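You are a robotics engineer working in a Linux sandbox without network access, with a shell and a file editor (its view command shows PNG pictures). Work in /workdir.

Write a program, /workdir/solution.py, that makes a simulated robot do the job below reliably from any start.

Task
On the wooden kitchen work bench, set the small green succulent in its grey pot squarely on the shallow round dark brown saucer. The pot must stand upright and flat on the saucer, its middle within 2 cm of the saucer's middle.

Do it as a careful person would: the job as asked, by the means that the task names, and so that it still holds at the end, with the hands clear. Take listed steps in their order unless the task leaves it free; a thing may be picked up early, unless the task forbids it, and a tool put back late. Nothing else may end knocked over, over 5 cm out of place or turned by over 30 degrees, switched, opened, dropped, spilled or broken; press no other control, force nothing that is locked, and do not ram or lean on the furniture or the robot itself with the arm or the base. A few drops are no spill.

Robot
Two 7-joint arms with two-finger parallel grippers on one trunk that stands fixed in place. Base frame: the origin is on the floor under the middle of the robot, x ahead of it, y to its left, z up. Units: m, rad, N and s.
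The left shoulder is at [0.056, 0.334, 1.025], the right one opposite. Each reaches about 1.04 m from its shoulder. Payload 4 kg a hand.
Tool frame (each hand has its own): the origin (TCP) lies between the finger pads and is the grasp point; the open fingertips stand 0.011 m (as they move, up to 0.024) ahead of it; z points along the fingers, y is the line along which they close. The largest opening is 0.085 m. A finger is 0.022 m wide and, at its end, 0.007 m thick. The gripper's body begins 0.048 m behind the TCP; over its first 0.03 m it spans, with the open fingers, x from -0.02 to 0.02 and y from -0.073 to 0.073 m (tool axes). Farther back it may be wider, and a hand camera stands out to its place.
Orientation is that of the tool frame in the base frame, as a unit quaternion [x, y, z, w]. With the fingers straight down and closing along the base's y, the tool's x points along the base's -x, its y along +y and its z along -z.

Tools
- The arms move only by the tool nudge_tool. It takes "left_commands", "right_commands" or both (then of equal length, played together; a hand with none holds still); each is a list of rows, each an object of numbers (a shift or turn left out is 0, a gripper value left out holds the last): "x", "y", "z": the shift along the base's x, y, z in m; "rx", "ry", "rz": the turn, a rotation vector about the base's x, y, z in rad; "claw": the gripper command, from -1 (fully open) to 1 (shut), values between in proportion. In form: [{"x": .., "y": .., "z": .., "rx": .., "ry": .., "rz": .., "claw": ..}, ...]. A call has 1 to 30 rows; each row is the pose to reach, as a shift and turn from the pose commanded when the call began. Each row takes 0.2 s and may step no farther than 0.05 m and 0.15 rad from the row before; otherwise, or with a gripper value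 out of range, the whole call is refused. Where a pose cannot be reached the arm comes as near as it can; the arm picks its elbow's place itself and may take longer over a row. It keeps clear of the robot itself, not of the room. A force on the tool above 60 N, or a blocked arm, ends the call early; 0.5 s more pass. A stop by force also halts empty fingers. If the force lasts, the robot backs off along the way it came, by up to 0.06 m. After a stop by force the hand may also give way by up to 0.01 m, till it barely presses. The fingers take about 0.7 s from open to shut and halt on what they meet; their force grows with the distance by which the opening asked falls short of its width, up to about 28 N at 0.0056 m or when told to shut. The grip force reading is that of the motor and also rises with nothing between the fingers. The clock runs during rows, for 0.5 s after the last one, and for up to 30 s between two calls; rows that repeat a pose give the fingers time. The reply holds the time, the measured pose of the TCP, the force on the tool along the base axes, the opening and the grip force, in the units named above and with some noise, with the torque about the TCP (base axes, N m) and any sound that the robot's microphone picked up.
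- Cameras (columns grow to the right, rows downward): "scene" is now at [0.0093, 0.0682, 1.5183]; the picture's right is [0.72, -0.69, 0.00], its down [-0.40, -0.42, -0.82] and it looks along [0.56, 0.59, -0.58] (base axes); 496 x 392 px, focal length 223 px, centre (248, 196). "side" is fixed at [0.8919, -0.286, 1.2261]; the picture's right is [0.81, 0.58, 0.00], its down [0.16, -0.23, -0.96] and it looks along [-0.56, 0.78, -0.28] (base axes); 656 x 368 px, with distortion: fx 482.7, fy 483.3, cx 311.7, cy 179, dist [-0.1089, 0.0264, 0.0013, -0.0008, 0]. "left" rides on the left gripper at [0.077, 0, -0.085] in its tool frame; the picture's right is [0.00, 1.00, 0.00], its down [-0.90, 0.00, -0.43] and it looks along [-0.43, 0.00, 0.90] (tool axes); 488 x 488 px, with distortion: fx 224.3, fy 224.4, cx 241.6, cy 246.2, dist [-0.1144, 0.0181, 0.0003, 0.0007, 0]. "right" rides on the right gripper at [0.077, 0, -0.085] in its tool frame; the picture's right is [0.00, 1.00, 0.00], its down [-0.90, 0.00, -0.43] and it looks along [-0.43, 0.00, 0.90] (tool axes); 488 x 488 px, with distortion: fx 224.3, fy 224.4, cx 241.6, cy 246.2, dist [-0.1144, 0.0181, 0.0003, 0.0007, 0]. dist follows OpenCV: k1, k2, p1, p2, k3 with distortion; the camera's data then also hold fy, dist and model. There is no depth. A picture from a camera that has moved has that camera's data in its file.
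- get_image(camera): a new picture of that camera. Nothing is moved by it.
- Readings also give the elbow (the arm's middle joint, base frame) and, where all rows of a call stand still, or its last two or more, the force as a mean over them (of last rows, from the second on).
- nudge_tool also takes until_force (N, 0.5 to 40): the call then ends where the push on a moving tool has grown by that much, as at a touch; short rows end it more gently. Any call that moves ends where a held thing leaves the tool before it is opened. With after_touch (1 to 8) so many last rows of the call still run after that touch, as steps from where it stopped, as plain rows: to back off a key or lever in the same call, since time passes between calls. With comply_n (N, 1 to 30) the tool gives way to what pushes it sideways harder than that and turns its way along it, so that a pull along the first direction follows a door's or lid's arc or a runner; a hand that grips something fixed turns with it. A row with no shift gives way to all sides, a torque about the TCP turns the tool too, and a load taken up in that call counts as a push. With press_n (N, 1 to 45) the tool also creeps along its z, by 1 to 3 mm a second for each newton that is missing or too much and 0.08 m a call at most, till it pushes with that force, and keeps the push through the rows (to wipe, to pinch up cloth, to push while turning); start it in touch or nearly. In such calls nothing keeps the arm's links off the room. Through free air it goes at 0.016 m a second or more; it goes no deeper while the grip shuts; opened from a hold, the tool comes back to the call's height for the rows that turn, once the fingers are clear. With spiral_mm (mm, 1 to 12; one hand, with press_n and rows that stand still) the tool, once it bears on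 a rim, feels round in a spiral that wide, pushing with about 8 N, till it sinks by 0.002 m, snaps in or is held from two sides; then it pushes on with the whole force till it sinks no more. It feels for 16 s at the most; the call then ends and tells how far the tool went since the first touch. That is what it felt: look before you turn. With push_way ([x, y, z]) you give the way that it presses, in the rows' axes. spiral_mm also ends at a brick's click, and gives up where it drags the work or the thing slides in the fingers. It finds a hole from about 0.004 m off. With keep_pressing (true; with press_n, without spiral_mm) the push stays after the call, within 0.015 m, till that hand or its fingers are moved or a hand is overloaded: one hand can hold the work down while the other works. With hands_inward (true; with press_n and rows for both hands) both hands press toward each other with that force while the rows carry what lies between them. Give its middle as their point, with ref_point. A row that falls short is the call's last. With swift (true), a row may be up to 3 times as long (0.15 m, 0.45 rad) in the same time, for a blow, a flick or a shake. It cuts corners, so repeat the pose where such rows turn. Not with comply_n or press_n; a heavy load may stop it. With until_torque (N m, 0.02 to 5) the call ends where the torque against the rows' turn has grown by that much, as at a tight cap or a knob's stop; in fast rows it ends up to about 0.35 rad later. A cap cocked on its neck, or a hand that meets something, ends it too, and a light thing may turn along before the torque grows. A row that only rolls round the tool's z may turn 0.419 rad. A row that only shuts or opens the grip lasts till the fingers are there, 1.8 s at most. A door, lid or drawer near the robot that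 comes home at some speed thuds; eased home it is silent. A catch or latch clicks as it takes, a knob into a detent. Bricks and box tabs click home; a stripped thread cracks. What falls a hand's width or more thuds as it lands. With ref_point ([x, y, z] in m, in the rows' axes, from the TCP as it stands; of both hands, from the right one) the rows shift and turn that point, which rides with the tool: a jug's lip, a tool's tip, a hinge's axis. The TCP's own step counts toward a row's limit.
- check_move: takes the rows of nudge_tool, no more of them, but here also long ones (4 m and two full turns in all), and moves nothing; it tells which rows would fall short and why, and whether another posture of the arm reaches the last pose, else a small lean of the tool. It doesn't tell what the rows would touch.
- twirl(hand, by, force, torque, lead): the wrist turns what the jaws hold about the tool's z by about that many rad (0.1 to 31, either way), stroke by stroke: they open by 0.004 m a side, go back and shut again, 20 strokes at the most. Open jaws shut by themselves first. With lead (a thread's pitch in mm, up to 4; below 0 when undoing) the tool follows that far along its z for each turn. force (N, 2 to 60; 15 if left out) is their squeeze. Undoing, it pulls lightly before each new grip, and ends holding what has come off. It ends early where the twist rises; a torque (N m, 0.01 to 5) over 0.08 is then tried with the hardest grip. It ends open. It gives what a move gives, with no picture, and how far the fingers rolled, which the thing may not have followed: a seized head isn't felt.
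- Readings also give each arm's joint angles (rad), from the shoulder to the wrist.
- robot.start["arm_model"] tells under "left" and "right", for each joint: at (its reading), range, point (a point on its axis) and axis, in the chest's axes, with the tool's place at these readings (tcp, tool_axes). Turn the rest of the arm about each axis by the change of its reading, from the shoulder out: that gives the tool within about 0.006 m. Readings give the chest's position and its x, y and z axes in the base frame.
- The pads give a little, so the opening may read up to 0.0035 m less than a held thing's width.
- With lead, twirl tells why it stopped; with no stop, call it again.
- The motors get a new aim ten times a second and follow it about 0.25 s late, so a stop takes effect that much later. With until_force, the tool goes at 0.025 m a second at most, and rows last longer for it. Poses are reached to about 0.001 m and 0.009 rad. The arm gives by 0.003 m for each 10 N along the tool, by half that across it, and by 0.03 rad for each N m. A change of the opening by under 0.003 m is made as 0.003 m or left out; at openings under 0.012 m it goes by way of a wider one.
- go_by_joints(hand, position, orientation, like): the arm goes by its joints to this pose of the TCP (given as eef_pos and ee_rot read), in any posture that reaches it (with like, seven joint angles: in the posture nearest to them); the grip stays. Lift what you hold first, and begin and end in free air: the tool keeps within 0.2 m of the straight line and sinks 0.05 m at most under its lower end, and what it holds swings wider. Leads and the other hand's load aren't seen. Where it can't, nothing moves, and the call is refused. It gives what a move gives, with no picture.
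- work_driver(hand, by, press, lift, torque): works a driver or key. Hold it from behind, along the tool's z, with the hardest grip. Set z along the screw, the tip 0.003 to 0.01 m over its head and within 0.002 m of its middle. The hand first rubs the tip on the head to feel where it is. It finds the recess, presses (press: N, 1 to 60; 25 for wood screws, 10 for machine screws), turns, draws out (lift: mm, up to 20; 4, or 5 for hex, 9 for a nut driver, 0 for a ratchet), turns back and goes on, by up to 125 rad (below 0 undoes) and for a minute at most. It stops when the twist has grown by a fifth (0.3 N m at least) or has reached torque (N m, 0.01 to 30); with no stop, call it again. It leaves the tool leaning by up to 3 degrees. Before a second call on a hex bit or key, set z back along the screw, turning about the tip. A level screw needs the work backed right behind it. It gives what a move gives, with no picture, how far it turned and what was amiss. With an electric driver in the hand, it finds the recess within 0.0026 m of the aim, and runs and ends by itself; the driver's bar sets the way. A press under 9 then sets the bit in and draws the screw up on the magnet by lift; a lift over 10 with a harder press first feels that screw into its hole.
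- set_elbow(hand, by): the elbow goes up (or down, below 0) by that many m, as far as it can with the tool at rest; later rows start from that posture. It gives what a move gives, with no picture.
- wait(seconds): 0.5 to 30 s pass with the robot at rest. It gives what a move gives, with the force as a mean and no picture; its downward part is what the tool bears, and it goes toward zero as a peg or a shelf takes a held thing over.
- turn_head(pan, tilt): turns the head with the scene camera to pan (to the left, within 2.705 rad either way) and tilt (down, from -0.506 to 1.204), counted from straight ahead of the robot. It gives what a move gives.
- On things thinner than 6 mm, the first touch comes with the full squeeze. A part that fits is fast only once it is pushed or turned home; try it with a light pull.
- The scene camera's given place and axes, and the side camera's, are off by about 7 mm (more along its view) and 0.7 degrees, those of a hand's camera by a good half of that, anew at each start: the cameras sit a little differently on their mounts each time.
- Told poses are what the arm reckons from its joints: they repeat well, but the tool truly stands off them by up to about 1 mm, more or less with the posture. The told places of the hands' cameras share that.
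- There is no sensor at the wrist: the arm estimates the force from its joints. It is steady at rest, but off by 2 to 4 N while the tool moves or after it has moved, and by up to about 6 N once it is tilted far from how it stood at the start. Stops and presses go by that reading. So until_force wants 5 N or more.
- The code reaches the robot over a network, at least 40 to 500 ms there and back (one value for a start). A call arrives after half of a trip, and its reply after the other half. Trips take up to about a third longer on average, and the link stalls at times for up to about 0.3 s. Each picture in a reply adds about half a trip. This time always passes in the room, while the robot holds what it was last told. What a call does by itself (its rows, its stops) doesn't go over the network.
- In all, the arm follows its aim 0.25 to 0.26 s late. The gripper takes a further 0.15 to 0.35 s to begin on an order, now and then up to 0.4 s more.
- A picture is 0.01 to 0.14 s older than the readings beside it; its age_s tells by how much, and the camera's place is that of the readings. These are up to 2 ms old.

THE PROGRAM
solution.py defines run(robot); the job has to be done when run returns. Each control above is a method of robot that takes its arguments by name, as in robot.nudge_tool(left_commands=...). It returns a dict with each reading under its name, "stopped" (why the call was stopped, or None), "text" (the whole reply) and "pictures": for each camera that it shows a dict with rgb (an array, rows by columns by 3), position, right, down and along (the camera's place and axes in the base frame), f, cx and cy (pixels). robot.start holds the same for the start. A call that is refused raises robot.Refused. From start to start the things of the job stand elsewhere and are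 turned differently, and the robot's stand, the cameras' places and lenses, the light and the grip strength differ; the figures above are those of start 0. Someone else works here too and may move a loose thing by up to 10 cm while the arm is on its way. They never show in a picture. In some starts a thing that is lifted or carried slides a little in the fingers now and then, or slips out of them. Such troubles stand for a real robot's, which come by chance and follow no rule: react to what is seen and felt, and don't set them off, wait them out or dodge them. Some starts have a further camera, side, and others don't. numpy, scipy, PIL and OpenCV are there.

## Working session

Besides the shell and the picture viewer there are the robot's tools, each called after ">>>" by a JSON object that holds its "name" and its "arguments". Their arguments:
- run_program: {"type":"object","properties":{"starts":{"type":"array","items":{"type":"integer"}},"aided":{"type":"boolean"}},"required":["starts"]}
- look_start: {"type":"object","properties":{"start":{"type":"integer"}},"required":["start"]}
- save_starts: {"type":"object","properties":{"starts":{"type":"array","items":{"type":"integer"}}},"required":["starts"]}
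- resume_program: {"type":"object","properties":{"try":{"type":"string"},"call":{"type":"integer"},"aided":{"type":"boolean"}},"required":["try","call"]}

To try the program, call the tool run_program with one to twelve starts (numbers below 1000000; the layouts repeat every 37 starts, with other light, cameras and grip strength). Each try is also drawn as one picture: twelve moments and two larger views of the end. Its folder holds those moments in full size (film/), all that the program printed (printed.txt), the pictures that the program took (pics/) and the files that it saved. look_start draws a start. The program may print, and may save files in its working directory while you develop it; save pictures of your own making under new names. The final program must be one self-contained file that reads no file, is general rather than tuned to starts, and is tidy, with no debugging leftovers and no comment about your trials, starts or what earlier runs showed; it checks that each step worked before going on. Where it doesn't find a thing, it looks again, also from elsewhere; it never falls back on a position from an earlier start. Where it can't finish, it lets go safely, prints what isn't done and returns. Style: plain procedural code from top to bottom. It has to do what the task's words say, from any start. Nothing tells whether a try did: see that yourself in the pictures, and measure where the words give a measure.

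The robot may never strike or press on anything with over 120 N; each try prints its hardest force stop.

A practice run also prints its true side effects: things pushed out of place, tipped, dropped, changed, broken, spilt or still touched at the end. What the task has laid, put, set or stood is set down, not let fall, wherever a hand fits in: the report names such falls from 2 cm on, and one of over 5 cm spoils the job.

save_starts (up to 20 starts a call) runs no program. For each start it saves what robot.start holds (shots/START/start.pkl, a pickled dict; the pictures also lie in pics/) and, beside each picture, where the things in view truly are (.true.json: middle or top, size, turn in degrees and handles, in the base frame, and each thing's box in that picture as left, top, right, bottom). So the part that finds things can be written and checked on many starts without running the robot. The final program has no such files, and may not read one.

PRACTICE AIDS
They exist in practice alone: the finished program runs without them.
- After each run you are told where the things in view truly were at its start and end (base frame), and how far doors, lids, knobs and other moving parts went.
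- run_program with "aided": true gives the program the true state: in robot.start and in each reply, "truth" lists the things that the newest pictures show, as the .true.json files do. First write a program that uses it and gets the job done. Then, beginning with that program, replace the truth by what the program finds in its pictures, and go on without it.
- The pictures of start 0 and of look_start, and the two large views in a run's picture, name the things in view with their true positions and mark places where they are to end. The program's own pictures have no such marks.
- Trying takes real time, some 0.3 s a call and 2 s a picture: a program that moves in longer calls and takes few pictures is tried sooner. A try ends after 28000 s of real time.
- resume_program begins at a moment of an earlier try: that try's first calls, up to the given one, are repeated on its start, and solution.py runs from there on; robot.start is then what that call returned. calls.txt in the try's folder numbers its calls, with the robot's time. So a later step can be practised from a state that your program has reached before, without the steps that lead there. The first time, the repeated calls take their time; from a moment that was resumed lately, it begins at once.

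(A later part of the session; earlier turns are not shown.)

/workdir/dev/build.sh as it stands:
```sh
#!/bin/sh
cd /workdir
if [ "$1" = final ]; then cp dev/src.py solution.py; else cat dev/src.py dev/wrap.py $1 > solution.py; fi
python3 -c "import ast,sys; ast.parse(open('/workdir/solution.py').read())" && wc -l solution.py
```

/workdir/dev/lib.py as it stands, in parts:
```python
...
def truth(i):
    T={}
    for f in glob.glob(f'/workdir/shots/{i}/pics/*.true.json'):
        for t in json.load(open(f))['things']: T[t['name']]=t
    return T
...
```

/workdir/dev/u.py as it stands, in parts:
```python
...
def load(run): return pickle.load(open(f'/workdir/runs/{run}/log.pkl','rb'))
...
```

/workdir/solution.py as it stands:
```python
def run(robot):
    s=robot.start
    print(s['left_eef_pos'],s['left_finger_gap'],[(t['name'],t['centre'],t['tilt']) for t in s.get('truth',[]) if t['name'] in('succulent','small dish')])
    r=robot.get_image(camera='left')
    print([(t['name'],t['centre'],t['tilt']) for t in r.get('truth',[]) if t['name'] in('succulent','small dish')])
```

>>> {"name": "resume_program", "arguments": {"try": "014_start7", "call": 83, "aided": true}}

```text
start 7: the program ran to its end; ended at 150 s after 1 calls; force stops 0; side effects: kozara was pushed out of place; succulent is still touched; picture: runs/016_start7/film.png
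truly, at the start (base frame, m): succulent middle [0.969, 0.061, 0.902], turned 114.0 degrees; small dish middle [0.785, -0.007, 0.86], turned 20.0 degrees; coffee mill crank middle [0.79, -0.412, 1.039], turned to 0.0 degrees (shut 0.0, open 360.0)
truly, at the end (base frame, m): succulent middle [0.869, 0.021, 0.931], turned 125.0 degrees; small dish middle [0.872, -0.044, 0.86], turned 17.0 degrees; kitchen scale tare button middle [0.897, -0.246, 0.869], slid to -0.0 (shut 0.0, open 0.002); teapot middle [1.115, -0.059, 0.887], turned 105.0 degrees; second bench drawer middle [1.052, 0.041, 0.704], slid to 0.0 (shut 0.0, open 0.4); kitchen scale middle [0.997, -0.268, 0.859], turned -135.0 degrees; green tea bag middle [1.202, -0.049, 0.854], turned -35.0 degrees; bamboo tea whisk middle [1.213, 0.054, 0.905], turned -45.0 degrees; teapot lid middle [1.145, -0.194, 0.865], turned -45.0 degrees; third bench drawer middle [0.737, -0.274, 0.704], slid to 0.0 (shut 0.0, open 0.4); coffee mill drawer middle [0.827, -0.359, 0.882], slid to -0.0 (shut 0.0, open 0.065); coffee mill middle [0.835, -0.367, 0.898], turned -135.0 degrees; coffee mill hopper middle [0.835, -0.367, 0.969], turned -135.0 degrees; rice cooker cook button middle [1.275, -0.04, 0.98], slid to -0.0 (shut 0.0, open 0.002); rice cooker lid release button middle [1.292, 0.003, 0.945], slid to -0.0 (shut 0.0, open 0.002)
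truly, parts that move: coffee mill crank turns from 0 (shut) to 360 (open) degrees: 0 at the start, 0 to 0 on the way, 0 at the end; kitchen scale tare button slides from 0 (shut) to 2 (open) mm: -0 at the start, -0 to -0 on the way, -0 at the end; second bench drawer slides from 0 (shut) to 400 (open) mm: 0 at the start, 0 to 0 on the way, 0 at the end; third bench drawer slides from 0 (shut) to 400 (open) mm: 0 at the start, 0 to 0 on the way, 0 at the end; coffee mill drawer slides from 0 (shut) to 65 (open) mm: -0 at the start, -0 to -0 on the way, -0 at the end; rice cooker cook button slides from 0 (shut) to 2 (open) mm: -0 at the start, -0 to -0 on the way, -0 at the end; rice cooker lid release button slides from 0 (shut) to 2 (open) mm: -0 at the start, -0 to -0 on the way, -0 at the end
[0.85, 0.027, 0.9036] 0.078 [('succulent', [0.869, 0.021, 0.931], 5), ('small dish', [0.872, -0.044, 0.86], 0)]
[('succulent', [0.869, 0.021, 0.931], 5), ('small dish', [0.872, -0.044, 0.86], 0)]
```

```bash
cd /workdir; cat > /tmp/extra.py <<'EOF'
_PLAN={7:[('drop',0.075)],5:[('drop',0.06)],4:[('drop',0.045)],13:[('drop',0.032)],15:[('drop',0.022)],12:[('drop',0.07)],16:[('drop',0.085)],1:[('drop',0.053)]}
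EOF
cat dev/faults.py >> /tmp/extra.py; dev/build.sh /tmp/extra.py
```

```text
862 solution.py
```

>>> {"name": "run_program", "arguments": {"starts": [7,5,4,13,15,12,16,1], "aided": true}}

```text
start 7: the program ran to its end; ended at 127 s after 76 calls; force stops 0; side effects: none; picture: runs/017_start7/film.png
truly, at the start (base frame, m): succulent middle [0.969, 0.061, 0.902], turned 114.0 degrees; small dish middle [0.785, -0.007, 0.86], turned 20.0 degrees; coffee mill crank middle [0.79, -0.412, 1.039], turned to 0.0 degrees (shut 0.0, open 360.0)
truly, at the end (base frame, m): succulent middle [0.772, -0.015, 0.908], turned 99.0 degrees; small dish middle [0.773, -0.015, 0.86], turned 23.0 degrees; kitchen scale tare button middle [0.897, -0.246, 0.869], slid to -0.0 (shut 0.0, open 0.002); coffee mill hopper middle [0.835, -0.367, 0.969], turned -135.0 degrees
truly, parts that move: coffee mill crank turns from 0 (shut) to 360 (open) degrees: 0 at the start, 0 to 0 on the way, 0 at the end; kitchen scale tare button slides from 0 (shut) to 2 (open) mm: -0 at the start, -0 to -0 on the way, -0 at the end; second bench drawer slides from 0 (shut) to 400 (open) mm: 0 at the start, 0 to 0 on the way, 0 at the end; rice cooker cook button slides from 0 (shut) to 2 (open) mm: -0 at the start, -0 to -0 on the way, -0 at the end; rice cooker lid release button slides from 0 (shut) to 2 (open) mm: -0 at the start, -0 to -0 on the way, -0 at the end; rice cooker menu button slides from 0 (shut) to 2 (open) mm: -0 at the start, -0 to -0 on the way, -0 at the end; third bench drawer slides from 0 (shut) to 400 (open) mm: 0 at the start, 0 to 0 on the way, 0 at the end; coffee mill drawer slides from 0 (shut) to 65 (open) mm: -0 at the start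, -0 to -0 on the way, -0 at the end
FAULTS [('drop', 0.075)]
The pot has slid in the fingers.
The arm does not lift the pot here.
The pot stands 0.8 mm from the saucer's middle and leans by 1.5 degrees.
Done: the pot stands flat in the middle of the saucer.
t 126.6 cpu 3 pics 28

start 5: the program ran to its end; ended at 132 s after 80 calls; force stops 0; side effects: none; picture: runs/017_start5/film.png
truly, at the start (base frame, m): succulent middle [0.989, 0.191, 0.902], turned -61.0 degrees; small dish middle [0.735, -0.079, 0.86], turned 37.0 degrees
truly, at the end (base frame, m): succulent middle [0.717, -0.092, 0.908], turned -75.0 degrees; small dish middle [0.717, -0.092, 0.86], turned 32.0 degrees; coffee mill crank middle [0.79, -0.341, 1.039], turned to 0.0 degrees (shut 0.0, open 360.0); coffee mill hopper middle [0.835, -0.297, 0.969], turned -135.0 degrees; egg steamer switch middle [0.292, -0.9, 0.91], slid to 0.0 (shut 0.0, open 0.01); kitchen scale tare button middle [0.897, -0.176, 0.869], slid to -0.0 (shut 0.0, open 0.002); coffee mill drawer middle [0.827, -0.289, 0.882], slid to -0.0 (shut 0.0, open 0.065); mug middle [0.751, -0.351, 0.895], turned -5.0 degrees; coffee mill middle [0.835, -0.297, 0.898], turned -135.0 degrees; egg steamer cover middle [0.365, -0.973, 0.992], turned -135.0 degrees; third bench drawer middle [0.737, -0.203, 0.704], slid to 0.0 (shut 0.0, open 0.4)
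truly, parts that move: takoyaki plate switch slides from 0 (shut) to 10 (open) mm: 0 at the start, 0 to 0 on the way, 0 at the end; coffee mill crank turns from 0 (shut) to 360 (open) degrees: 0 at the start, 0 to 0 on the way, 0 at the end; kitchen scale tare button slides from 0 (shut) to 2 (open) mm: -0 at the start, -0 to -0 on the way, -0 at the end; coffee mill drawer slides from 0 (shut) to 65 (open) mm: -0 at the start, -0 to -0 on the way, -0 at the end; third bench drawer slides from 0 (shut) to 400 (open) mm: 0 at the start, 0 to 0 on the way, 0 at the end; second bench drawer slides from 0 (shut) to 400 (open) mm: 0 at the start, 0 to 0 on the way, 0 at the end; rice cooker cook button slides from 0 (shut) to 2 (open) mm: -0 at the start, -0 to -0 on the way, -0 at the end; rice cooker lid release button slides from 0 (shut) to 2 (open) mm: -0 at the start, -0 to -0 on the way, -0 at the end
FAULTS [('drop', 0.06)]
The pot has slid in the fingers.
The pot stands 1.3 mm from the saucer's middle and leans by 1.5 degrees.
Done: the pot stands flat in the middle of the saucer.
t 132.2 cpu 3 pics 31

start 4: the program ran to its end; ended at 162 s after 97 calls; force stops 0; side effects: none; picture: runs/017_start4/film.png
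truly, at the start (base frame, m): succulent middle [0.935, 0.102, 0.902], turned 82.0 degrees; small dish middle [0.683, -0.135, 0.86], turned 67.0 degrees; coffee mill crank middle [0.825, -0.306, 1.039], turned to 0.0 degrees (shut 0.0, open 360.0)
truly, at the end (base frame, m): succulent middle [0.67, -0.158, 0.908], turned 68.0 degrees; small dish middle [0.671, -0.158, 0.86], turned 78.0 degrees; coffee mill crank middle [0.825, -0.306, 1.039], turned to 0.0 degrees (shut 0.0, open 360.0); mug middle [0.786, -0.316, 0.895], turned -5.0 degrees; coffee mill hopper middle [0.87, -0.261, 0.969], turned -135.0 degrees; egg steamer switch middle [0.328, -0.865, 0.91], slid to 0.0 (shut 0.0, open 0.01); coffee mill drawer middle [0.862, -0.253, 0.882], slid to -0.0 (shut 0.0, open 0.065); coffee mill middle [0.87, -0.261, 0.898], turned -135.0 degrees; egg steamer cover middle [0.401, -0.937, 0.992], turned -135.0 degrees; kitchen scale tare button middle [0.933, -0.14, 0.869], slid to -0.0 (shut 0.0, open 0.002); oil pot middle [0.672, -0.445, 0.868], turned -45.0 degrees; third bench drawer middle [0.773, -0.168, 0.704], slid to 0.0 (shut 0.0, open 0.4)
truly, parts that move: coffee mill crank turns from 0 (shut) to 360 (open) degrees: 0 at the start, 0 to 0 on the way, 0 at the end; takoyaki plate switch slides from 0 (shut) to 10 (open) mm: 0 at the start, 0 to 0 on the way, 0 at the end; coffee mill drawer slides from 0 (shut) to 65 (open) mm: -0 at the start, -0 to -0 on the way, -0 at the end; kitchen scale tare button slides from 0 (shut) to 2 (open) mm: -0 at the start, -0 to -0 on the way, -0 at the end; third bench drawer slides from 0 (shut) to 400 (open) mm: 0 at the start, 0 to 0 on the way, 0 at the end; second bench drawer slides from 0 (shut) to 400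 (open) mm: 0 at the start, 0 to 0 on the way, 0 at the end; fourth bench drawer slides from 0 (shut) to 400 (open) mm: 0 at the start, 0 to 0 on the way, 0 at the end; egg steamer switch slides from 0 (shut) to 10 (open) mm: 0 at the start, 0 to 0 on the way, 0 at the end
FAULTS [('drop', 0.045)]
The pot has slid in the fingers.
The pot has slid in the fingers.
The pot stands 0.4 mm from the saucer's middle and leans by 0.9 degrees.
Done: the pot stands flat in the middle of the saucer.
t 161.9 cpu 3 pics 37

start 13: the program ran to its end; ended at 135 s after 72 calls; force stops 0; side effects: none; picture: runs/017_start13/film.png
truly, at the start (base frame, m): succulent middle [0.822, -0.085, 0.902], turned -15.0 degrees; small dish middle [0.637, -0.167, 0.86], turned -81.0 degrees; coffee mill crank middle [0.79, -0.341, 1.039], turned to 0.0 degrees (shut 0.0, open 360.0); oil pot middle [0.637, -0.481, 0.868], turned -45.0 degrees; mug middle [0.751, -0.351, 0.895], turned -5.0 degrees; oil mop middle [0.718, -0.498, 0.904], turned -45.0 degrees; sesame mortar middle [0.538, -0.622, 0.882], turned -45.0 degrees; coffee mill hopper middle [0.835, -0.297, 0.969], turned -135.0 degrees; coffee mill drawer middle [0.827, -0.289, 0.882], slid to -0.0 (shut 0.0, open 0.065); coffee mill middle [0.835, -0.297, 0.898], turned -135.0 degrees; fourth bench drawer middle [0.423, -0.518, 0.704], slid to 0.0 (shut 0.0, open 0.4)
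truly, at the end (base frame, m): succulent middle [0.638, -0.168, 0.908], turned -32.0 degrees; small dish middle [0.638, -0.168, 0.86], turned -81.0 degrees; coffee mill crank middle [0.79, -0.341, 1.039], turned to 0.0 degrees (shut 0.0, open 360.0); coffee mill hopper middle [0.835, -0.297, 0.969], turned -135.0 degrees; mug middle [0.751, -0.351, 0.895], turned -5.0 degrees; egg steamer switch middle [0.292, -0.9, 0.91], slid to 0.0 (shut 0.0, open 0.01); coffee mill drawer middle [0.827, -0.289, 0.882], slid to -0.0 (shut 0.0, open 0.065); coffee mill middle [0.835, -0.297, 0.898], turned -135.0 degrees; egg steamer cover middle [0.365, -0.973, 0.992], turned -135.0 degrees; kitchen scale tare button middle [0.897, -0.176, 0.869], slid to -0.0 (shut 0.0, open 0.002); third bench drawer middle [0.737, -0.203, 0.704], slid to 0.0 (shut 0.0, open 0.4)
truly, parts that move: coffee mill crank turns from 0 (shut) to 360 (open) degrees: 0 at the start, 0 to 0 on the way, 0 at the end; coffee mill drawer slides from 0 (shut) to 65 (open) mm: -0 at the start, -0 to -0 on the way, -0 at the end; fourth bench drawer slides from 0 (shut) to 400 (open) mm: 0 at the start, 0 to 0 on the way, 0 at the end; takoyaki plate switch slides from 0 (shut) to 10 (open) mm: 0 at the start, 0 to 0 on the way, 0 at the end; kitchen scale tare button slides from 0 (shut) to 2 (open) mm: -0 at the start, -0 to -0 on the way, -0 at the end; third bench drawer slides from 0 (shut) to 400 (open) mm: 0 at the start, 0 to 0 on the way, 0 at the end; second bench drawer slides from 0 (shut) to 400 (open) mm: 0 at the start, 0 to 0 on the way, 0 at the end; egg steamer switch slides from 0 (shut) to 10 (open) mm: 0 at the start, 0 to 0 on the way, 0 at the end
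FAULTS [('drop', 0.032)]
The pot has slid in the fingers.
The pot stands 0.4 mm from the saucer's middle and leans by 0.9 degrees.
Done: the pot stands flat in the middle of the saucer.
t 135.2 cpu 3 pics 27

start 15: the program ran to its end; ended at 92 s after 59 calls; force stops 0; side effects: none; picture: runs/017_start15/film.png
truly, at the start (base frame, m): succulent middle [0.895, -0.022, 0.902], turned -156.0 degrees; small dish middle [0.704, -0.135, 0.86], turned 129.0 degrees
truly, at the end (base frame, m): succulent middle [0.706, -0.135, 0.908], turned 180.0 degrees; small dish middle [0.705, -0.135, 0.86], turned 127.0 degrees; coffee mill crank middle [0.861, -0.341, 1.039], turned to 0.0 degrees (shut 0.0, open 360.0); coffee mill hopper middle [0.905, -0.297, 0.969], turned -135.0 degrees; mug middle [0.821, -0.351, 0.895], turned -5.0 degrees; coffee mill drawer middle [0.897, -0.289, 0.882], slid to -0.0 (shut 0.0, open 0.065); egg steamer switch middle [0.363, -0.9, 0.91], slid to 0.0 (shut 0.0, open 0.01); coffee mill middle [0.905, -0.297, 0.898], turned -135.0 degrees; kitchen scale tare button middle [0.968, -0.176, 0.869], slid to -0.0 (shut 0.0, open 0.002)
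truly, parts that move: coffee mill crank turns from 0 (shut) to 360 (open) degrees: 0 at the start, 0 to 0 on the way, 0 at the end; coffee mill drawer slides from 0 (shut) to 65 (open) mm: -0 at the start, -0 to -0 on the way, -0 at the end; kitchen scale tare button slides from 0 (shut) to 2 (open) mm: -0 at the start, -0 to -0 on the way, -0 at the end; third bench drawer slides from 0 (shut) to 400 (open) mm: 0 at the start, 0 to 0 on the way, 0 at the end; second bench drawer slides from 0 (shut) to 400 (open) mm: 0 at the start, 0 to 0 on the way, 0 at the end; egg steamer switch slides from 0 (shut) to 10 (open) mm: 0 at the start, 0 to 0 on the way, 0 at the end
FAULTS [('drop', 0.022)]
The pot has slid in the fingers.
The pot stands 0.5 mm from the saucer's middle and leans by 0.4 degrees.
Done: the pot stands flat in the middle of the saucer.
t 91.8 cpu 3 pics 23

start 12: the program ran to its end; ended at 240 s after 117 calls; force stops 0; side effects: none; picture: runs/017_start12/film.png
truly, at the start (base frame, m): succulent middle [0.441, 0.492, 0.902], turned -119.0 degrees; small dish middle [0.511, 0.336, 0.86], turned 73.0 degrees; kitchen scale tare button middle [0.709, 0.51, 0.869], slid to -0.0 (shut 0.0, open 0.002); coffee mill hopper middle [0.75, 0.38, 0.969], turned -90.0 degrees; oil pot middle [0.74, 0.11, 0.868], turned 0.0 degrees; coffee mill crank middle [0.75, 0.317, 1.039], turned to 0.0 degrees (shut 0.0, open 360.0)
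truly, at the end (base frame, m): succulent middle [0.522, 0.307, 0.908], turned -172.0 degrees; small dish middle [0.522, 0.307, 0.86], turned 70.0 degrees; coffee mill crank middle [0.75, 0.317, 1.039], turned to 0.0 degrees (shut 0.0, open 360.0); coffee mill hopper middle [0.75, 0.38, 0.969], turned -90.0 degrees; coffee mill drawer middle [0.739, 0.38, 0.882], slid to -0.0 (shut 0.0, open 0.065); mug middle [0.729, 0.282, 0.895], turned 40.0 degrees; coffee mill middle [0.75, 0.38, 0.898], turned -90.0 degrees; third bench drawer middle [0.615, 0.377, 0.704], slid to 0.0 (shut 0.0, open 0.4); kitchen scale middle [0.795, 0.565, 0.859], turned -90.0 degrees
truly, parts that move: kitchen scale tare button slides from 0 (shut) to 2 (open) mm: -0 at the start, -0 to -0 on the way, -0 at the end; coffee mill crank turns from 0 (shut) to 360 (open) degrees: 0 at the start, 0 to 0 on the way, 0 at the end; coffee mill drawer slides from 0 (shut) to 65 (open) mm: -0 at the start, -0 to -0 on the way, -0 at the end; third bench drawer slides from 0 (shut) to 400 (open) mm: 0 at the start, 0 to 0 on the way, 0 at the end; second bench drawer slides from 0 (shut) to 400 (open) mm: 0 at the start, 0 to 0 on the way, 0 at the end; fourth bench drawer slides from 0 (shut) to 400 (open) mm: 0 at the start, 0 to 0 on the way, 0 at the end
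FAULTS [('drop', 0.07)]
The pot has slid in the fingers.
The pot has slid in the fingers.
The saucer does not show under the pot.
The pot stands 0.3 mm from the saucer's middle and leans by 0.8 degrees.
Done: the pot stands flat in the middle of the saucer.
t 239.6 cpu 4 pics 44

start 16: the program ran to its end; ended at 161 s after 97 calls; force stops 0; side effects: none; picture: runs/017_start16/film.png
truly, at the start (base frame, m): succulent middle [0.827, 0.081, 0.902], turned 152.0 degrees; small dish middle [0.842, -0.087, 0.86], turned 32.0 degrees; coffee mill crank middle [0.79, -0.341, 1.039], turned to 0.0 degrees (shut 0.0, open 360.0); mug middle [0.751, -0.351, 0.895], turned -5.0 degrees; coffee mill hopper middle [0.835, -0.297, 0.969], turned -135.0 degrees
truly, at the end (base frame, m): succulent middle [0.844, -0.096, 0.908], turned 119.0 degrees; small dish middle [0.844, -0.096, 0.86], turned 34.0 degrees; coffee mill hopper middle [0.835, -0.297, 0.969], turned -135.0 degrees; kitchen scale tare button middle [0.897, -0.176, 0.869], slid to -0.0 (shut 0.0, open 0.002); coffee mill crank middle [0.79, -0.341, 1.039], turned to 0.0 degrees (shut 0.0, open 360.0); coffee mill drawer middle [0.827, -0.289, 0.882], slid to -0.0 (shut 0.0, open 0.065); coffee mill middle [0.835, -0.297, 0.898], turned -135.0 degrees; mug middle [0.751, -0.351, 0.895], turned -5.0 degrees; kitchen scale middle [0.997, -0.198, 0.859], turned -135.0 degrees; egg steamer switch middle [0.292, -0.9, 0.91], slid to 0.0 (shut 0.0, open 0.01); egg steamer cover middle [0.365, -0.973, 0.992], turned -135.0 degrees; third bench drawer middle [0.737, -0.203, 0.704], slid to 0.0 (shut 0.0, open 0.4); teapot middle [1.115, 0.011, 0.887], turned 105.0 degrees; coffee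 bean cup middle [0.948, -0.367, 0.875], turned -45.0 degrees
truly, parts that move: coffee mill crank turns from 0 (shut) to 360 (open) degrees: 0 at the start, 0 to 0 on the way, 0 at the end; kitchen scale tare button slides from 0 (shut) to 2 (open) mm: -0 at the start, -0 to -0 on the way, -0 at the end; coffee mill drawer slides from 0 (shut) to 65 (open) mm: -0 at the start, -0 to -0 on the way, -0 at the end; third bench drawer slides from 0 (shut) to 400 (open) mm: 0 at the start, 0 to 0 on the way, 0 at the end; second bench drawer slides from 0 (shut) to 400 (open) mm: 0 at the start, 0 to 0 on the way, 0 at the end; rice cooker cook button slides from 0 (shut) to 2 (open) mm: -0 at the start, -0 to -0 on the way, -0 at the end; egg steamer switch slides from 0 (shut) to 10 (open) mm: 0 at the start, 0 to 0 on the way, 0 at the end
FAULTS [('drop', 0.085)]
The pot has slid in the fingers.
The pot has slid in the fingers.
The pot stands 0.9 mm from the saucer's middle and leans by 1.4 degrees.
Done: the pot stands flat in the middle of the saucer.
t 161.2 cpu 3 pics 36

start 1: the program ran to its end; ended at 201 s after 97 calls; force stops 0; side effects: none; picture: runs/017_start1/film.png
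truly, at the start (base frame, m): succulent middle [0.534, 0.681, 0.902], turned -71.0 degrees; small dish middle [0.504, 0.409, 0.86], turned 29.0 degrees
truly, at the end (base frame, m): succulent middle [0.509, 0.383, 0.908], turned -144.0 degrees; small dish middle [0.509, 0.383, 0.86], turned 25.0 degrees; coffee mill crank middle [0.75, 0.367, 1.039], turned to 0.0 degrees (shut 0.0, open 360.0); coffee mill hopper middle [0.75, 0.43, 0.969], turned -90.0 degrees; kitchen scale tare button middle [0.709, 0.56, 0.869], slid to -0.0 (shut 0.0, open 0.002); coffee mill drawer middle [0.739, 0.43, 0.882], slid to -0.0 (shut 0.0, open 0.065); mug middle [0.729, 0.332, 0.895], turned 40.0 degrees; coffee mill middle [0.75, 0.43, 0.898], turned -90.0 degrees; third bench drawer middle [0.615, 0.427, 0.704], slid to 0.0 (shut 0.0, open 0.4)
truly, parts that move: coffee mill crank turns from 0 (shut) to 360 (open) degrees: 0 at the start, 0 to 0 on the way, 0 at the end; kitchen scale tare button slides from 0 (shut) to 2 (open) mm: -0 at the start, -0 to -0 on the way, -0 at the end; coffee mill drawer slides from 0 (shut) to 65 (open) mm: -0 at the start, -0 to -0 on the way, -0 at the end; third bench drawer slides from 0 (shut) to 400 (open) mm: 0 at the start, 0 to 0 on the way, 0 at the end; second bench drawer slides from 0 (shut) to 400 (open) mm: 0 at the start, 0 to 0 on the way, 0 at the end
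FAULTS [('drop', 0.053)]
The pot has slid in the fingers.
The pot has slid in the fingers.
The pot stands 0.5 mm from the saucer's middle and leans by 0.9 degrees.
Done: the pot stands flat in the middle of the saucer.
t 200.9 cpu 3 pics 37
```

```bash
cd /workdir; python3 dev/sum.py '017*' | sed 's/pot, [0-9.]*; sau, [0-9.]*; //' | cut -c1-700; for r in 7 12 1; do echo == $r; grep -A22 FAULT runs/017_start$r/trace.txt | grep -e PIC -e nudge | head -12 | cut -c1-130; done; grep -B3 -A8 'lift$' runs/017_start7/trace.txt | tail -14 | cut -c1-140
```

```text
017_start1 cal, 139; exam [2.1, -0.5] True; appr [1.4, -0.7, 0.5] True; SLID 0.75 13 [1.6, -0.4, 16.6] #8; > put_aside; touch 16.7; appr [1.1, -0.6, 0.5] True; hold x4 area 0.99-1.01 mid 3.1; SLID 0.85 29 [6.2, -3.6, 18.5] #22; > put_aside; touch 33.2; exam [1.9, 0.2] True; appr [1.6, -0.8, -0.1] True; hold x6 area 1.00-1.00 mid 0.5; glimpse [0.5, -0.8] (25, 25); touch 5.4; insp True pot ([0.509, 0.383, 0.908], 0, 0.855) dish ([0.509, 0.383, 0.86], 0)
017_start12 cal, 125; exam [1.4, 1.7] True; cal, 137; appr [0.5, 0.9, 0.9] True; hold x1 area 0.99-0.99 mid 0.4; SLID 0.7 45 [6.7, -3.5, 27.2] #9; > put_aside; touch 27.0; appr [0.3, 1.4, 0.3] True; hold x2 area 1.00-1.00 mid 0.0; SLID 0.78 36 [4.0, -2.9, 21.5] #18; > put_aside; touch 21.6; exam [1.4, 1.3] True; appr [0.7, 1.0, 1.0] True; hold x5 area 1.00-1.04 mid 8.1; glimpse None (7, 7); > put_aside; touch 7.3; exam [1.3, 1.4] True; appr [0.9, 0.5, 0.8] True; hold x5 area 1.00-1.00 mid 2.1; glimpse [0.2, 0.3] (14, 14); touch 7.0; insp True pot ([0.522, 0.307, 0.908], 1, 0.855) dish ([0.522, 0.307, 0.86], 0)
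017_start13 cal, 151; exam [0.4, 0.6] True; appr [0.2, 1.2, 0.1] True; hold x3 area 1.00-1.00 mid 0.3; SLID 0.83 24 [1.1, 0.6, 16.8] #13; > put_aside; touch 13.3; exam [0.2, 0.8] True; appr [0.7, 1.7, 0.1] True; hold x5 area 1.00-1.00 mid 0.5; glimpse [0.8, 0.3] (29, 29); touch 6.0; insp True pot ([0.638, -0.168, 0.908], 0, 0.855) dish ([0.638, -0.168, 0.86], 0)
017_start15 cal, 159; exam [2.0, -0.8] True; appr [1.8, 1.0, 0.1] True; hold x5 area 1.00-1.01 mid 0.5; SLID 0.82 21 [3.2, -0.8, 21.8] #15; > put_aside; touch 23.1; exam [2.5, -0.1] True; appr [1.1, 0.2, 1.3] True; insp True pot ([0.706, -0.135, 0.908], 0, 0.855) dish ([0.705, -0.135, 0.86], 0)
017_start16 cal, 138; exam [1.5, -0.3] True; appr [1.6, -0.4, 0.2] True; hold x2 area 1.00-1.00 mid 0.3; SLID 0.55 30 [2.2, -0.9, 27.8] #13; > put_aside; touch 27.8; exam [1.4, 0.1] True; appr [1.3, -0.6, 0.3] True; hold x2 area 1.00-1.00 mid 0.2; SLID 0.95 12 [1.4, -0.6, 9.3] #23; > put_aside; touch 5.1; appr [1.3, 0.5, 0.4] True; hold x5 area 1.00-1.01 mid 0.5; glimpse [1.0, -0.3] (15, 15); touch 6.0; insp True pot ([0.844, -0.096, 0.908], 1, 0.855) dish ([0.844, -0.096, 0.86], 0)
017_start4 cal, 158; exam [1.1, -0.1] True; appr [0.1, 1.1, -0.1] True; hold x4 area 0.99-1.00 mid 0.4; SLID 0.52 13 [-10.9, 7.4, 29.5] #15; > put_aside; touch 23.3; exam [1.2, 0.6] True; appr [-0.0, 0.8, -0.1] True; hold x1 area 1.00-1.00 mid 0.0; SLID 0.59 22 [-2.8, 2.0, 28.9] #24; > put_aside; touch 28.9; appr [0.9, 0.2, -0.0] True; hold x5 area 1.00-1.00 mid 0.4; glimpse [0.9, 0.4] (39, 39); touch 5.5; insp True pot ([0.67, -0.158, 0.908], 0, 0.855) dish ([0.671, -0.158, 0.86], 0)
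017_start5 cal, 158; exam [1.8, -0.3] True; appr [0.6, 0.1, 0.5] True; hold x5 area 1.00-1.01 mid 0.5; SLID 0.43 32 [-17.3, 9.7, 34.8] #13; > put_aside; touch 26.8; exam [1.7, -0.7] True; appr [0.2, 0.6, 0.6] True; hold x6 area 1.00-1.01 mid 0.2; glimpse [0.7, -0.1] (27, 27); touch 6.2; insp True pot ([0.717, -0.092, 0.908], 1, 0.855) dish ([0.717, -0.092, 0.86], 0)
017_start7 cal, 157; exam [1.6, -0.1] True; appr [1.2, 0.7, 0.9] True; hold x2 area 1.00-1.01 mid 0.8; SLID 0.61 15 [0.0, 1.0, 30.9] #10; > put_aside; touch 27.8; exam [1.8, 0.3] True; appr [1.5, 0.9, 0.8] True; !!nudge_tool 7 l [1.0385, 0.1163, 0.8877] F [-1.3, 1.6, 0.5] gap 0.0825 STOP stopped in row 7 (left hand): the arm was blocked; the commanded pose is now the measured; hold x6 area 1.01-1.04 mid 3.3; glimpse [1.4, 1.0] (29, 29); touch 6.1; insp True pot ([0.772, -0.015, 0.908], 1, 0.855) dish ([0.773, -0.015, 0.86], 0)
== 7
  47.8   nudge_tool 5 l [0.8512, 0.0184, 0.9153] F [-1.6, 0.1, -0.5] gap 0.0813    
  49.0   nudge_tool 1 l [0.8514, 0.0191, 0.9153] F [0.0, 0.6, 2.0] gap 0.0853   q [0.34, 0.96, -0.09, 1.38, -0.24, -0.34, 0.27] 
  50.7   nudge_tool 1 l [0.8515, 0.0192, 0.9155] F [-0.5, 1.7, 1.2] gap 0.0833   q [0.35, 0.96, -0.08, 1.38, -0.25, -0.35, 0.27] 
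  51.9   nudge_tool 3 l [0.8461, 0.0147, 0.9155] F [2.0, 1.1, 4.7] gap 0.0833    
  51.9   PIC 10 left pot ([0.852, 0.012, 0.906], 8, 0.847) dish ([0.783, -0.011, 0.875], 34)
  53.1   nudge_tool 3 l [0.8453, 0.0143, 0.9178] F [-0.7, 1.5, -0.5] gap 0.0833    
  57.7   nudge_tool 20 l [0.9649, 0.0642, 0.9214] F [-2.0, -1.1, -3.4] gap 0.0833    
  60.1     nudge_tool 21 l [0.9654, 0.0638, 0.9153] F [-0.8, 1.0, 0.4] gap 0.0833 STOP stopped in row 9 (left hand): the force on 
  61.4   nudge_tool 1 l [0.9646, 0.0633, 0.9149] F [-2.3, -2.2, 1.3] gap 0.0853   q [0.16, 1.18, -0.25, 0.89, -0.03, -0.04, 0.28] 
  64.3   nudge_tool 12 l [0.9091, 0.0854, 0.9152] F [-1.4, 1.6, 0.8] gap 0.0853    
  67.1   nudge_tool 11 l [0.8685, 0.1018, 1.0899] F [-2.1, 1.1, 2.1] gap 0.0853    
  69.7   nudge_tool 10 l [0.6766, 0.041, 1.0897] F [0.0, 0.7, 2.0] gap 0.0853    
== 12
  98.7   nudge_tool 3 l [0.4787, 0.4038, 0.9141] F [-2.5, -3.2, -1.9] gap 0.0828    
 100.3   nudge_tool 1 l [0.4786, 0.4041, 0.9142] F [-0.4, -3.9, 1.6] gap 0.0852   q [-1.65, 1.17, -1.21, 2.21, -0.39, 0.26, 1.95] 
 102.3   nudge_tool 1 l [0.478, 0.4034, 0.9144] F [-0.5, -3.9, -1.2] gap 0.0832   q [-1.65, 1.17, -1.21, 2.22, -0.39, 0.25, 1.95] 
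 104.2   nudge_tool 5 l [0.4929, 0.377, 0.9146] F [-1.3, -4.0, 0.7] gap 0.0832    
 104.2   PIC 18 left pot ([0.493, 0.377, 0.91], 2, 0.856) dish ([0.518, 0.318, 0.875], 34)
 106.4   nudge_tool 3 l [0.4926, 0.3759, 0.9184] F [-1.1, -5.2, -2.6] gap 0.0832    
 111.3   nudge_tool 20 l [0.4379, 0.4978, 0.9205] F [0.0, -5.1, -4.9] gap 0.0824    
 114.2     nudge_tool 21 l [0.4385, 0.4972, 0.9087] F [0.6, -3.7, -0.7] gap 0.0824 STOP stopped in row 10 (left hand): the force o
 115.8   nudge_tool 1 l [0.4385, 0.4972, 0.9087] F [0.8, -4.0, -0.1] gap 0.0852   q [-1.78, 1.14, -1.09, 1.98, -0.28, 0.68, 1.98] 
 119.2   nudge_tool 12 l [0.3956, 0.5397, 0.9088] F [1.5, -3.0, -1.3] gap 0.0852    
 122.3   nudge_tool 11 l [0.3631, 0.5714, 1.0898] F [0.2, -3.5, -2.3] gap 0.0852    
 124.8   nudge_tool 8 l [0.4317, 0.4258, 1.0902] F [-1.4, -3.5, 0.8] gap 0.0852    
== 1
 117.8   nudge_tool 3 l [0.492, 0.4638, 0.9142] F [2.3, 2.5, -3.0] gap 0.0829    
 119.5   nudge_tool 1 l [0.4921, 0.4637, 0.9149] F [2.1, 2.2, -0.5] gap 0.0851   q [-1.73, 1.19, -1.23, 2.22, -0.62, 0.12, 2.12] 
 121.5   nudge_tool 1 l [0.492, 0.4638, 0.915] F [2.4, 3.2, 1.9] gap 0.0816   q [-1.73, 1.19, -1.23, 2.23, -0.62, 0.12, 2.12] 
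 123.5   nudge_tool 5 l [0.499, 0.4403, 0.9151] F [0.8, 5.5, 3.4] gap 0.0816    
 123.5   PIC 22 left pot ([0.498, 0.441, 0.912], 1, 0.859) dish ([0.505, 0.394, 0.875], 33)
 125.7   nudge_tool 3 l [0.499, 0.4392, 0.9192] F [1.1, 1.4, -3.3] gap 0.0816    
 131.8   nudge_tool 26 l [0.5233, 0.6108, 0.9209] F [0.1, -1.5, 1.2] gap 0.0813    
 133.9     nudge_tool 21 l [0.5232, 0.6108, 0.9209] F [0.7, -0.8, -0.6] gap 0.0813 STOP stopped in row 6 (left hand): the force on
 135.5   nudge_tool 1 l [0.5238, 0.6111, 0.9212] F [1.6, 0.6, -0.9] gap 0.0851   q [-1.61, 1.09, -0.94, 1.66, -0.49, 0.78, 2.0] 
 138.6   nudge_tool 11 l [0.4738, 0.6459, 0.9206] F [2.4, 3.2, 0.0] gap 0.0851    
 141.6   nudge_tool 10 l [0.4389, 0.6686, 1.0903] F [1.7, 2.7, -1.2] gap 0.0851    
 144.3   nudge_tool 9 l [0.4123, 0.4845, 1.0898] F [1.8, 4.1, -2.8] gap 0.0851    
  46.1   nudge_tool 13 l [0.8792, 0.0281, 0.9142] F [-1.0, -1.0, -3.2] gap 0.0813    
--
  95.6   fit_outline ('pot', 'any', 'err [0.5, 0.7, 0.6]', '[0.0, 0.0]', 15, 30)
  95.6 < take_pot True
  95.6 > carry
  95.6   > lift
  98.2     nudge_tool 7 l [1.0385, 0.1163, 0.8877] F [-1.3, 1.6, 0.5] gap 0.0825 STOP stopped in row 7 (left hand): the arm was blocked; the
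 101.6     nudge_tool 14 l [0.984, 0.0906, 0.8902] F [-2.1, -0.6, -0.5] gap 0.0825    
 103.4     nudge_tool 6 l [0.984, 0.0899, 0.9141] F [0.4, 0.9, -2.2] gap 0.0825    
 103.4   < lift True
 103.4   PIC 21 left pot ([0.988, 0.089, 0.929], 1, 0.875) dish ([0.772, -0.015, 0.86], 0)
 103.4   holds_fast (True, 'area', 1.01, 'mid', '[-0.3, 1.4]', 'held', 'err [2.2, 0.3, 2.1]')
 106.9   nudge_tool 14 l [0.8952, 0.0453, 0.9142] F [-0.7, 1.4, -0.6] gap 0.0825    
 106.9   PIC 22 left pot ([0.899, 0.044, 0.929], 1, 0.876) dish ([0.772, -0.015, 0.86], 0)
```

```bash
cd /workdir/dev; cat > top.py <<'EOF'
from u import *
import matplotlib; matplotlib.use('Agg')
import matplotlib.pyplot as plt
EOF
python3 top.py 2>&1 | tail -1; python3 - <<'EOF'
import sys; sys.path.insert(0,'/workdir/dev')
from lib import *
T=truth(0); print(T['teapot']); print(T['kitchen scale'])
for n in (0,7):
    print(n,[(k,t['centre'][:2],t.get('size')) for k,t in truth(n).items() if 0.8<t['centre'][2]<1.1 and np.hypot(*t['centre'][:2])<1.5 and 'button' not in k])
EOF
```

```text
ModuleNotFoundError: No module named 'matplotlib'Traceback (most recent call last):
  File "<stdin>", line 3, in <module>
KeyError: 'teapot'
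```

```bash
cd /workdir/dev; python3 - <<'EOF'
import sys; sys.path.insert(0,'/workdir/dev')
from lib import *
import json
print(truth(0)['succulent'])
L=pickle.load(open('/workdir/runs/017_start7/log.pkl','rb'))
A={}
for n in range(20):
    for k,t in truth(n).items(): A.setdefault(k,[]).append(n)
print({k:len(v) for k,v in A.items()})
print(open('/workdir/shots/7/pics/'+sorted(f for f in __import__('os').listdir('/workdir/shots/7/pics') if 'true' in f)[0]).read()[:900])
EOF
```

```text
{'name': 'succulent', 'centre': [0.556, 0.826, 0.902], 'size': [0.084, 0.084, 0.105], 'yaw': -104.0, 'tilt': 0, 'foot_top_z': [0.85, 0.955], 'box': [299, 370, 354, 434]}
{'succulent': 20, 'small dish': 20, 'oil pot': 7, 'fourth bench drawer': 2, 'sesame mortar': 2, 'coffee mill crank': 10, 'mug': 5, 'coffee mill hopper': 4, 'kitchen scale tare button': 1, 'oil mop': 1, 'coffee mill drawer': 1, 'coffee mill': 1}
{"time_s": 0.0, "things": [{"name": "succulent", "centre": [0.969, 0.061, 0.902], "size": [0.084, 0.084, 0.105], "yaw": 114.0, "tilt": 0, "foot_top_z": [0.85, 0.955], "box": [164, 387, 198, 420]}, {"name": "small dish", "centre": [0.785, -0.007, 0.86], "size": [0.11, 0.105, 0.019], "yaw": 20.0, "tilt": 0, "foot_top_z": [0.85, 0.869], "box": [144, 346, 168, 372]}, {"name": "coffee mill crank", "centre": [0.79, -0.412, 1.039], "handles": [[0.774, -0.427, 1.049]], "moves": "turns", "axis": [0.0, 0.0, -1.0], "pivot": [0.835, -0.367, 1.0], "now": 0.0, "shut_open": [0.0, 360.0]}]}
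```

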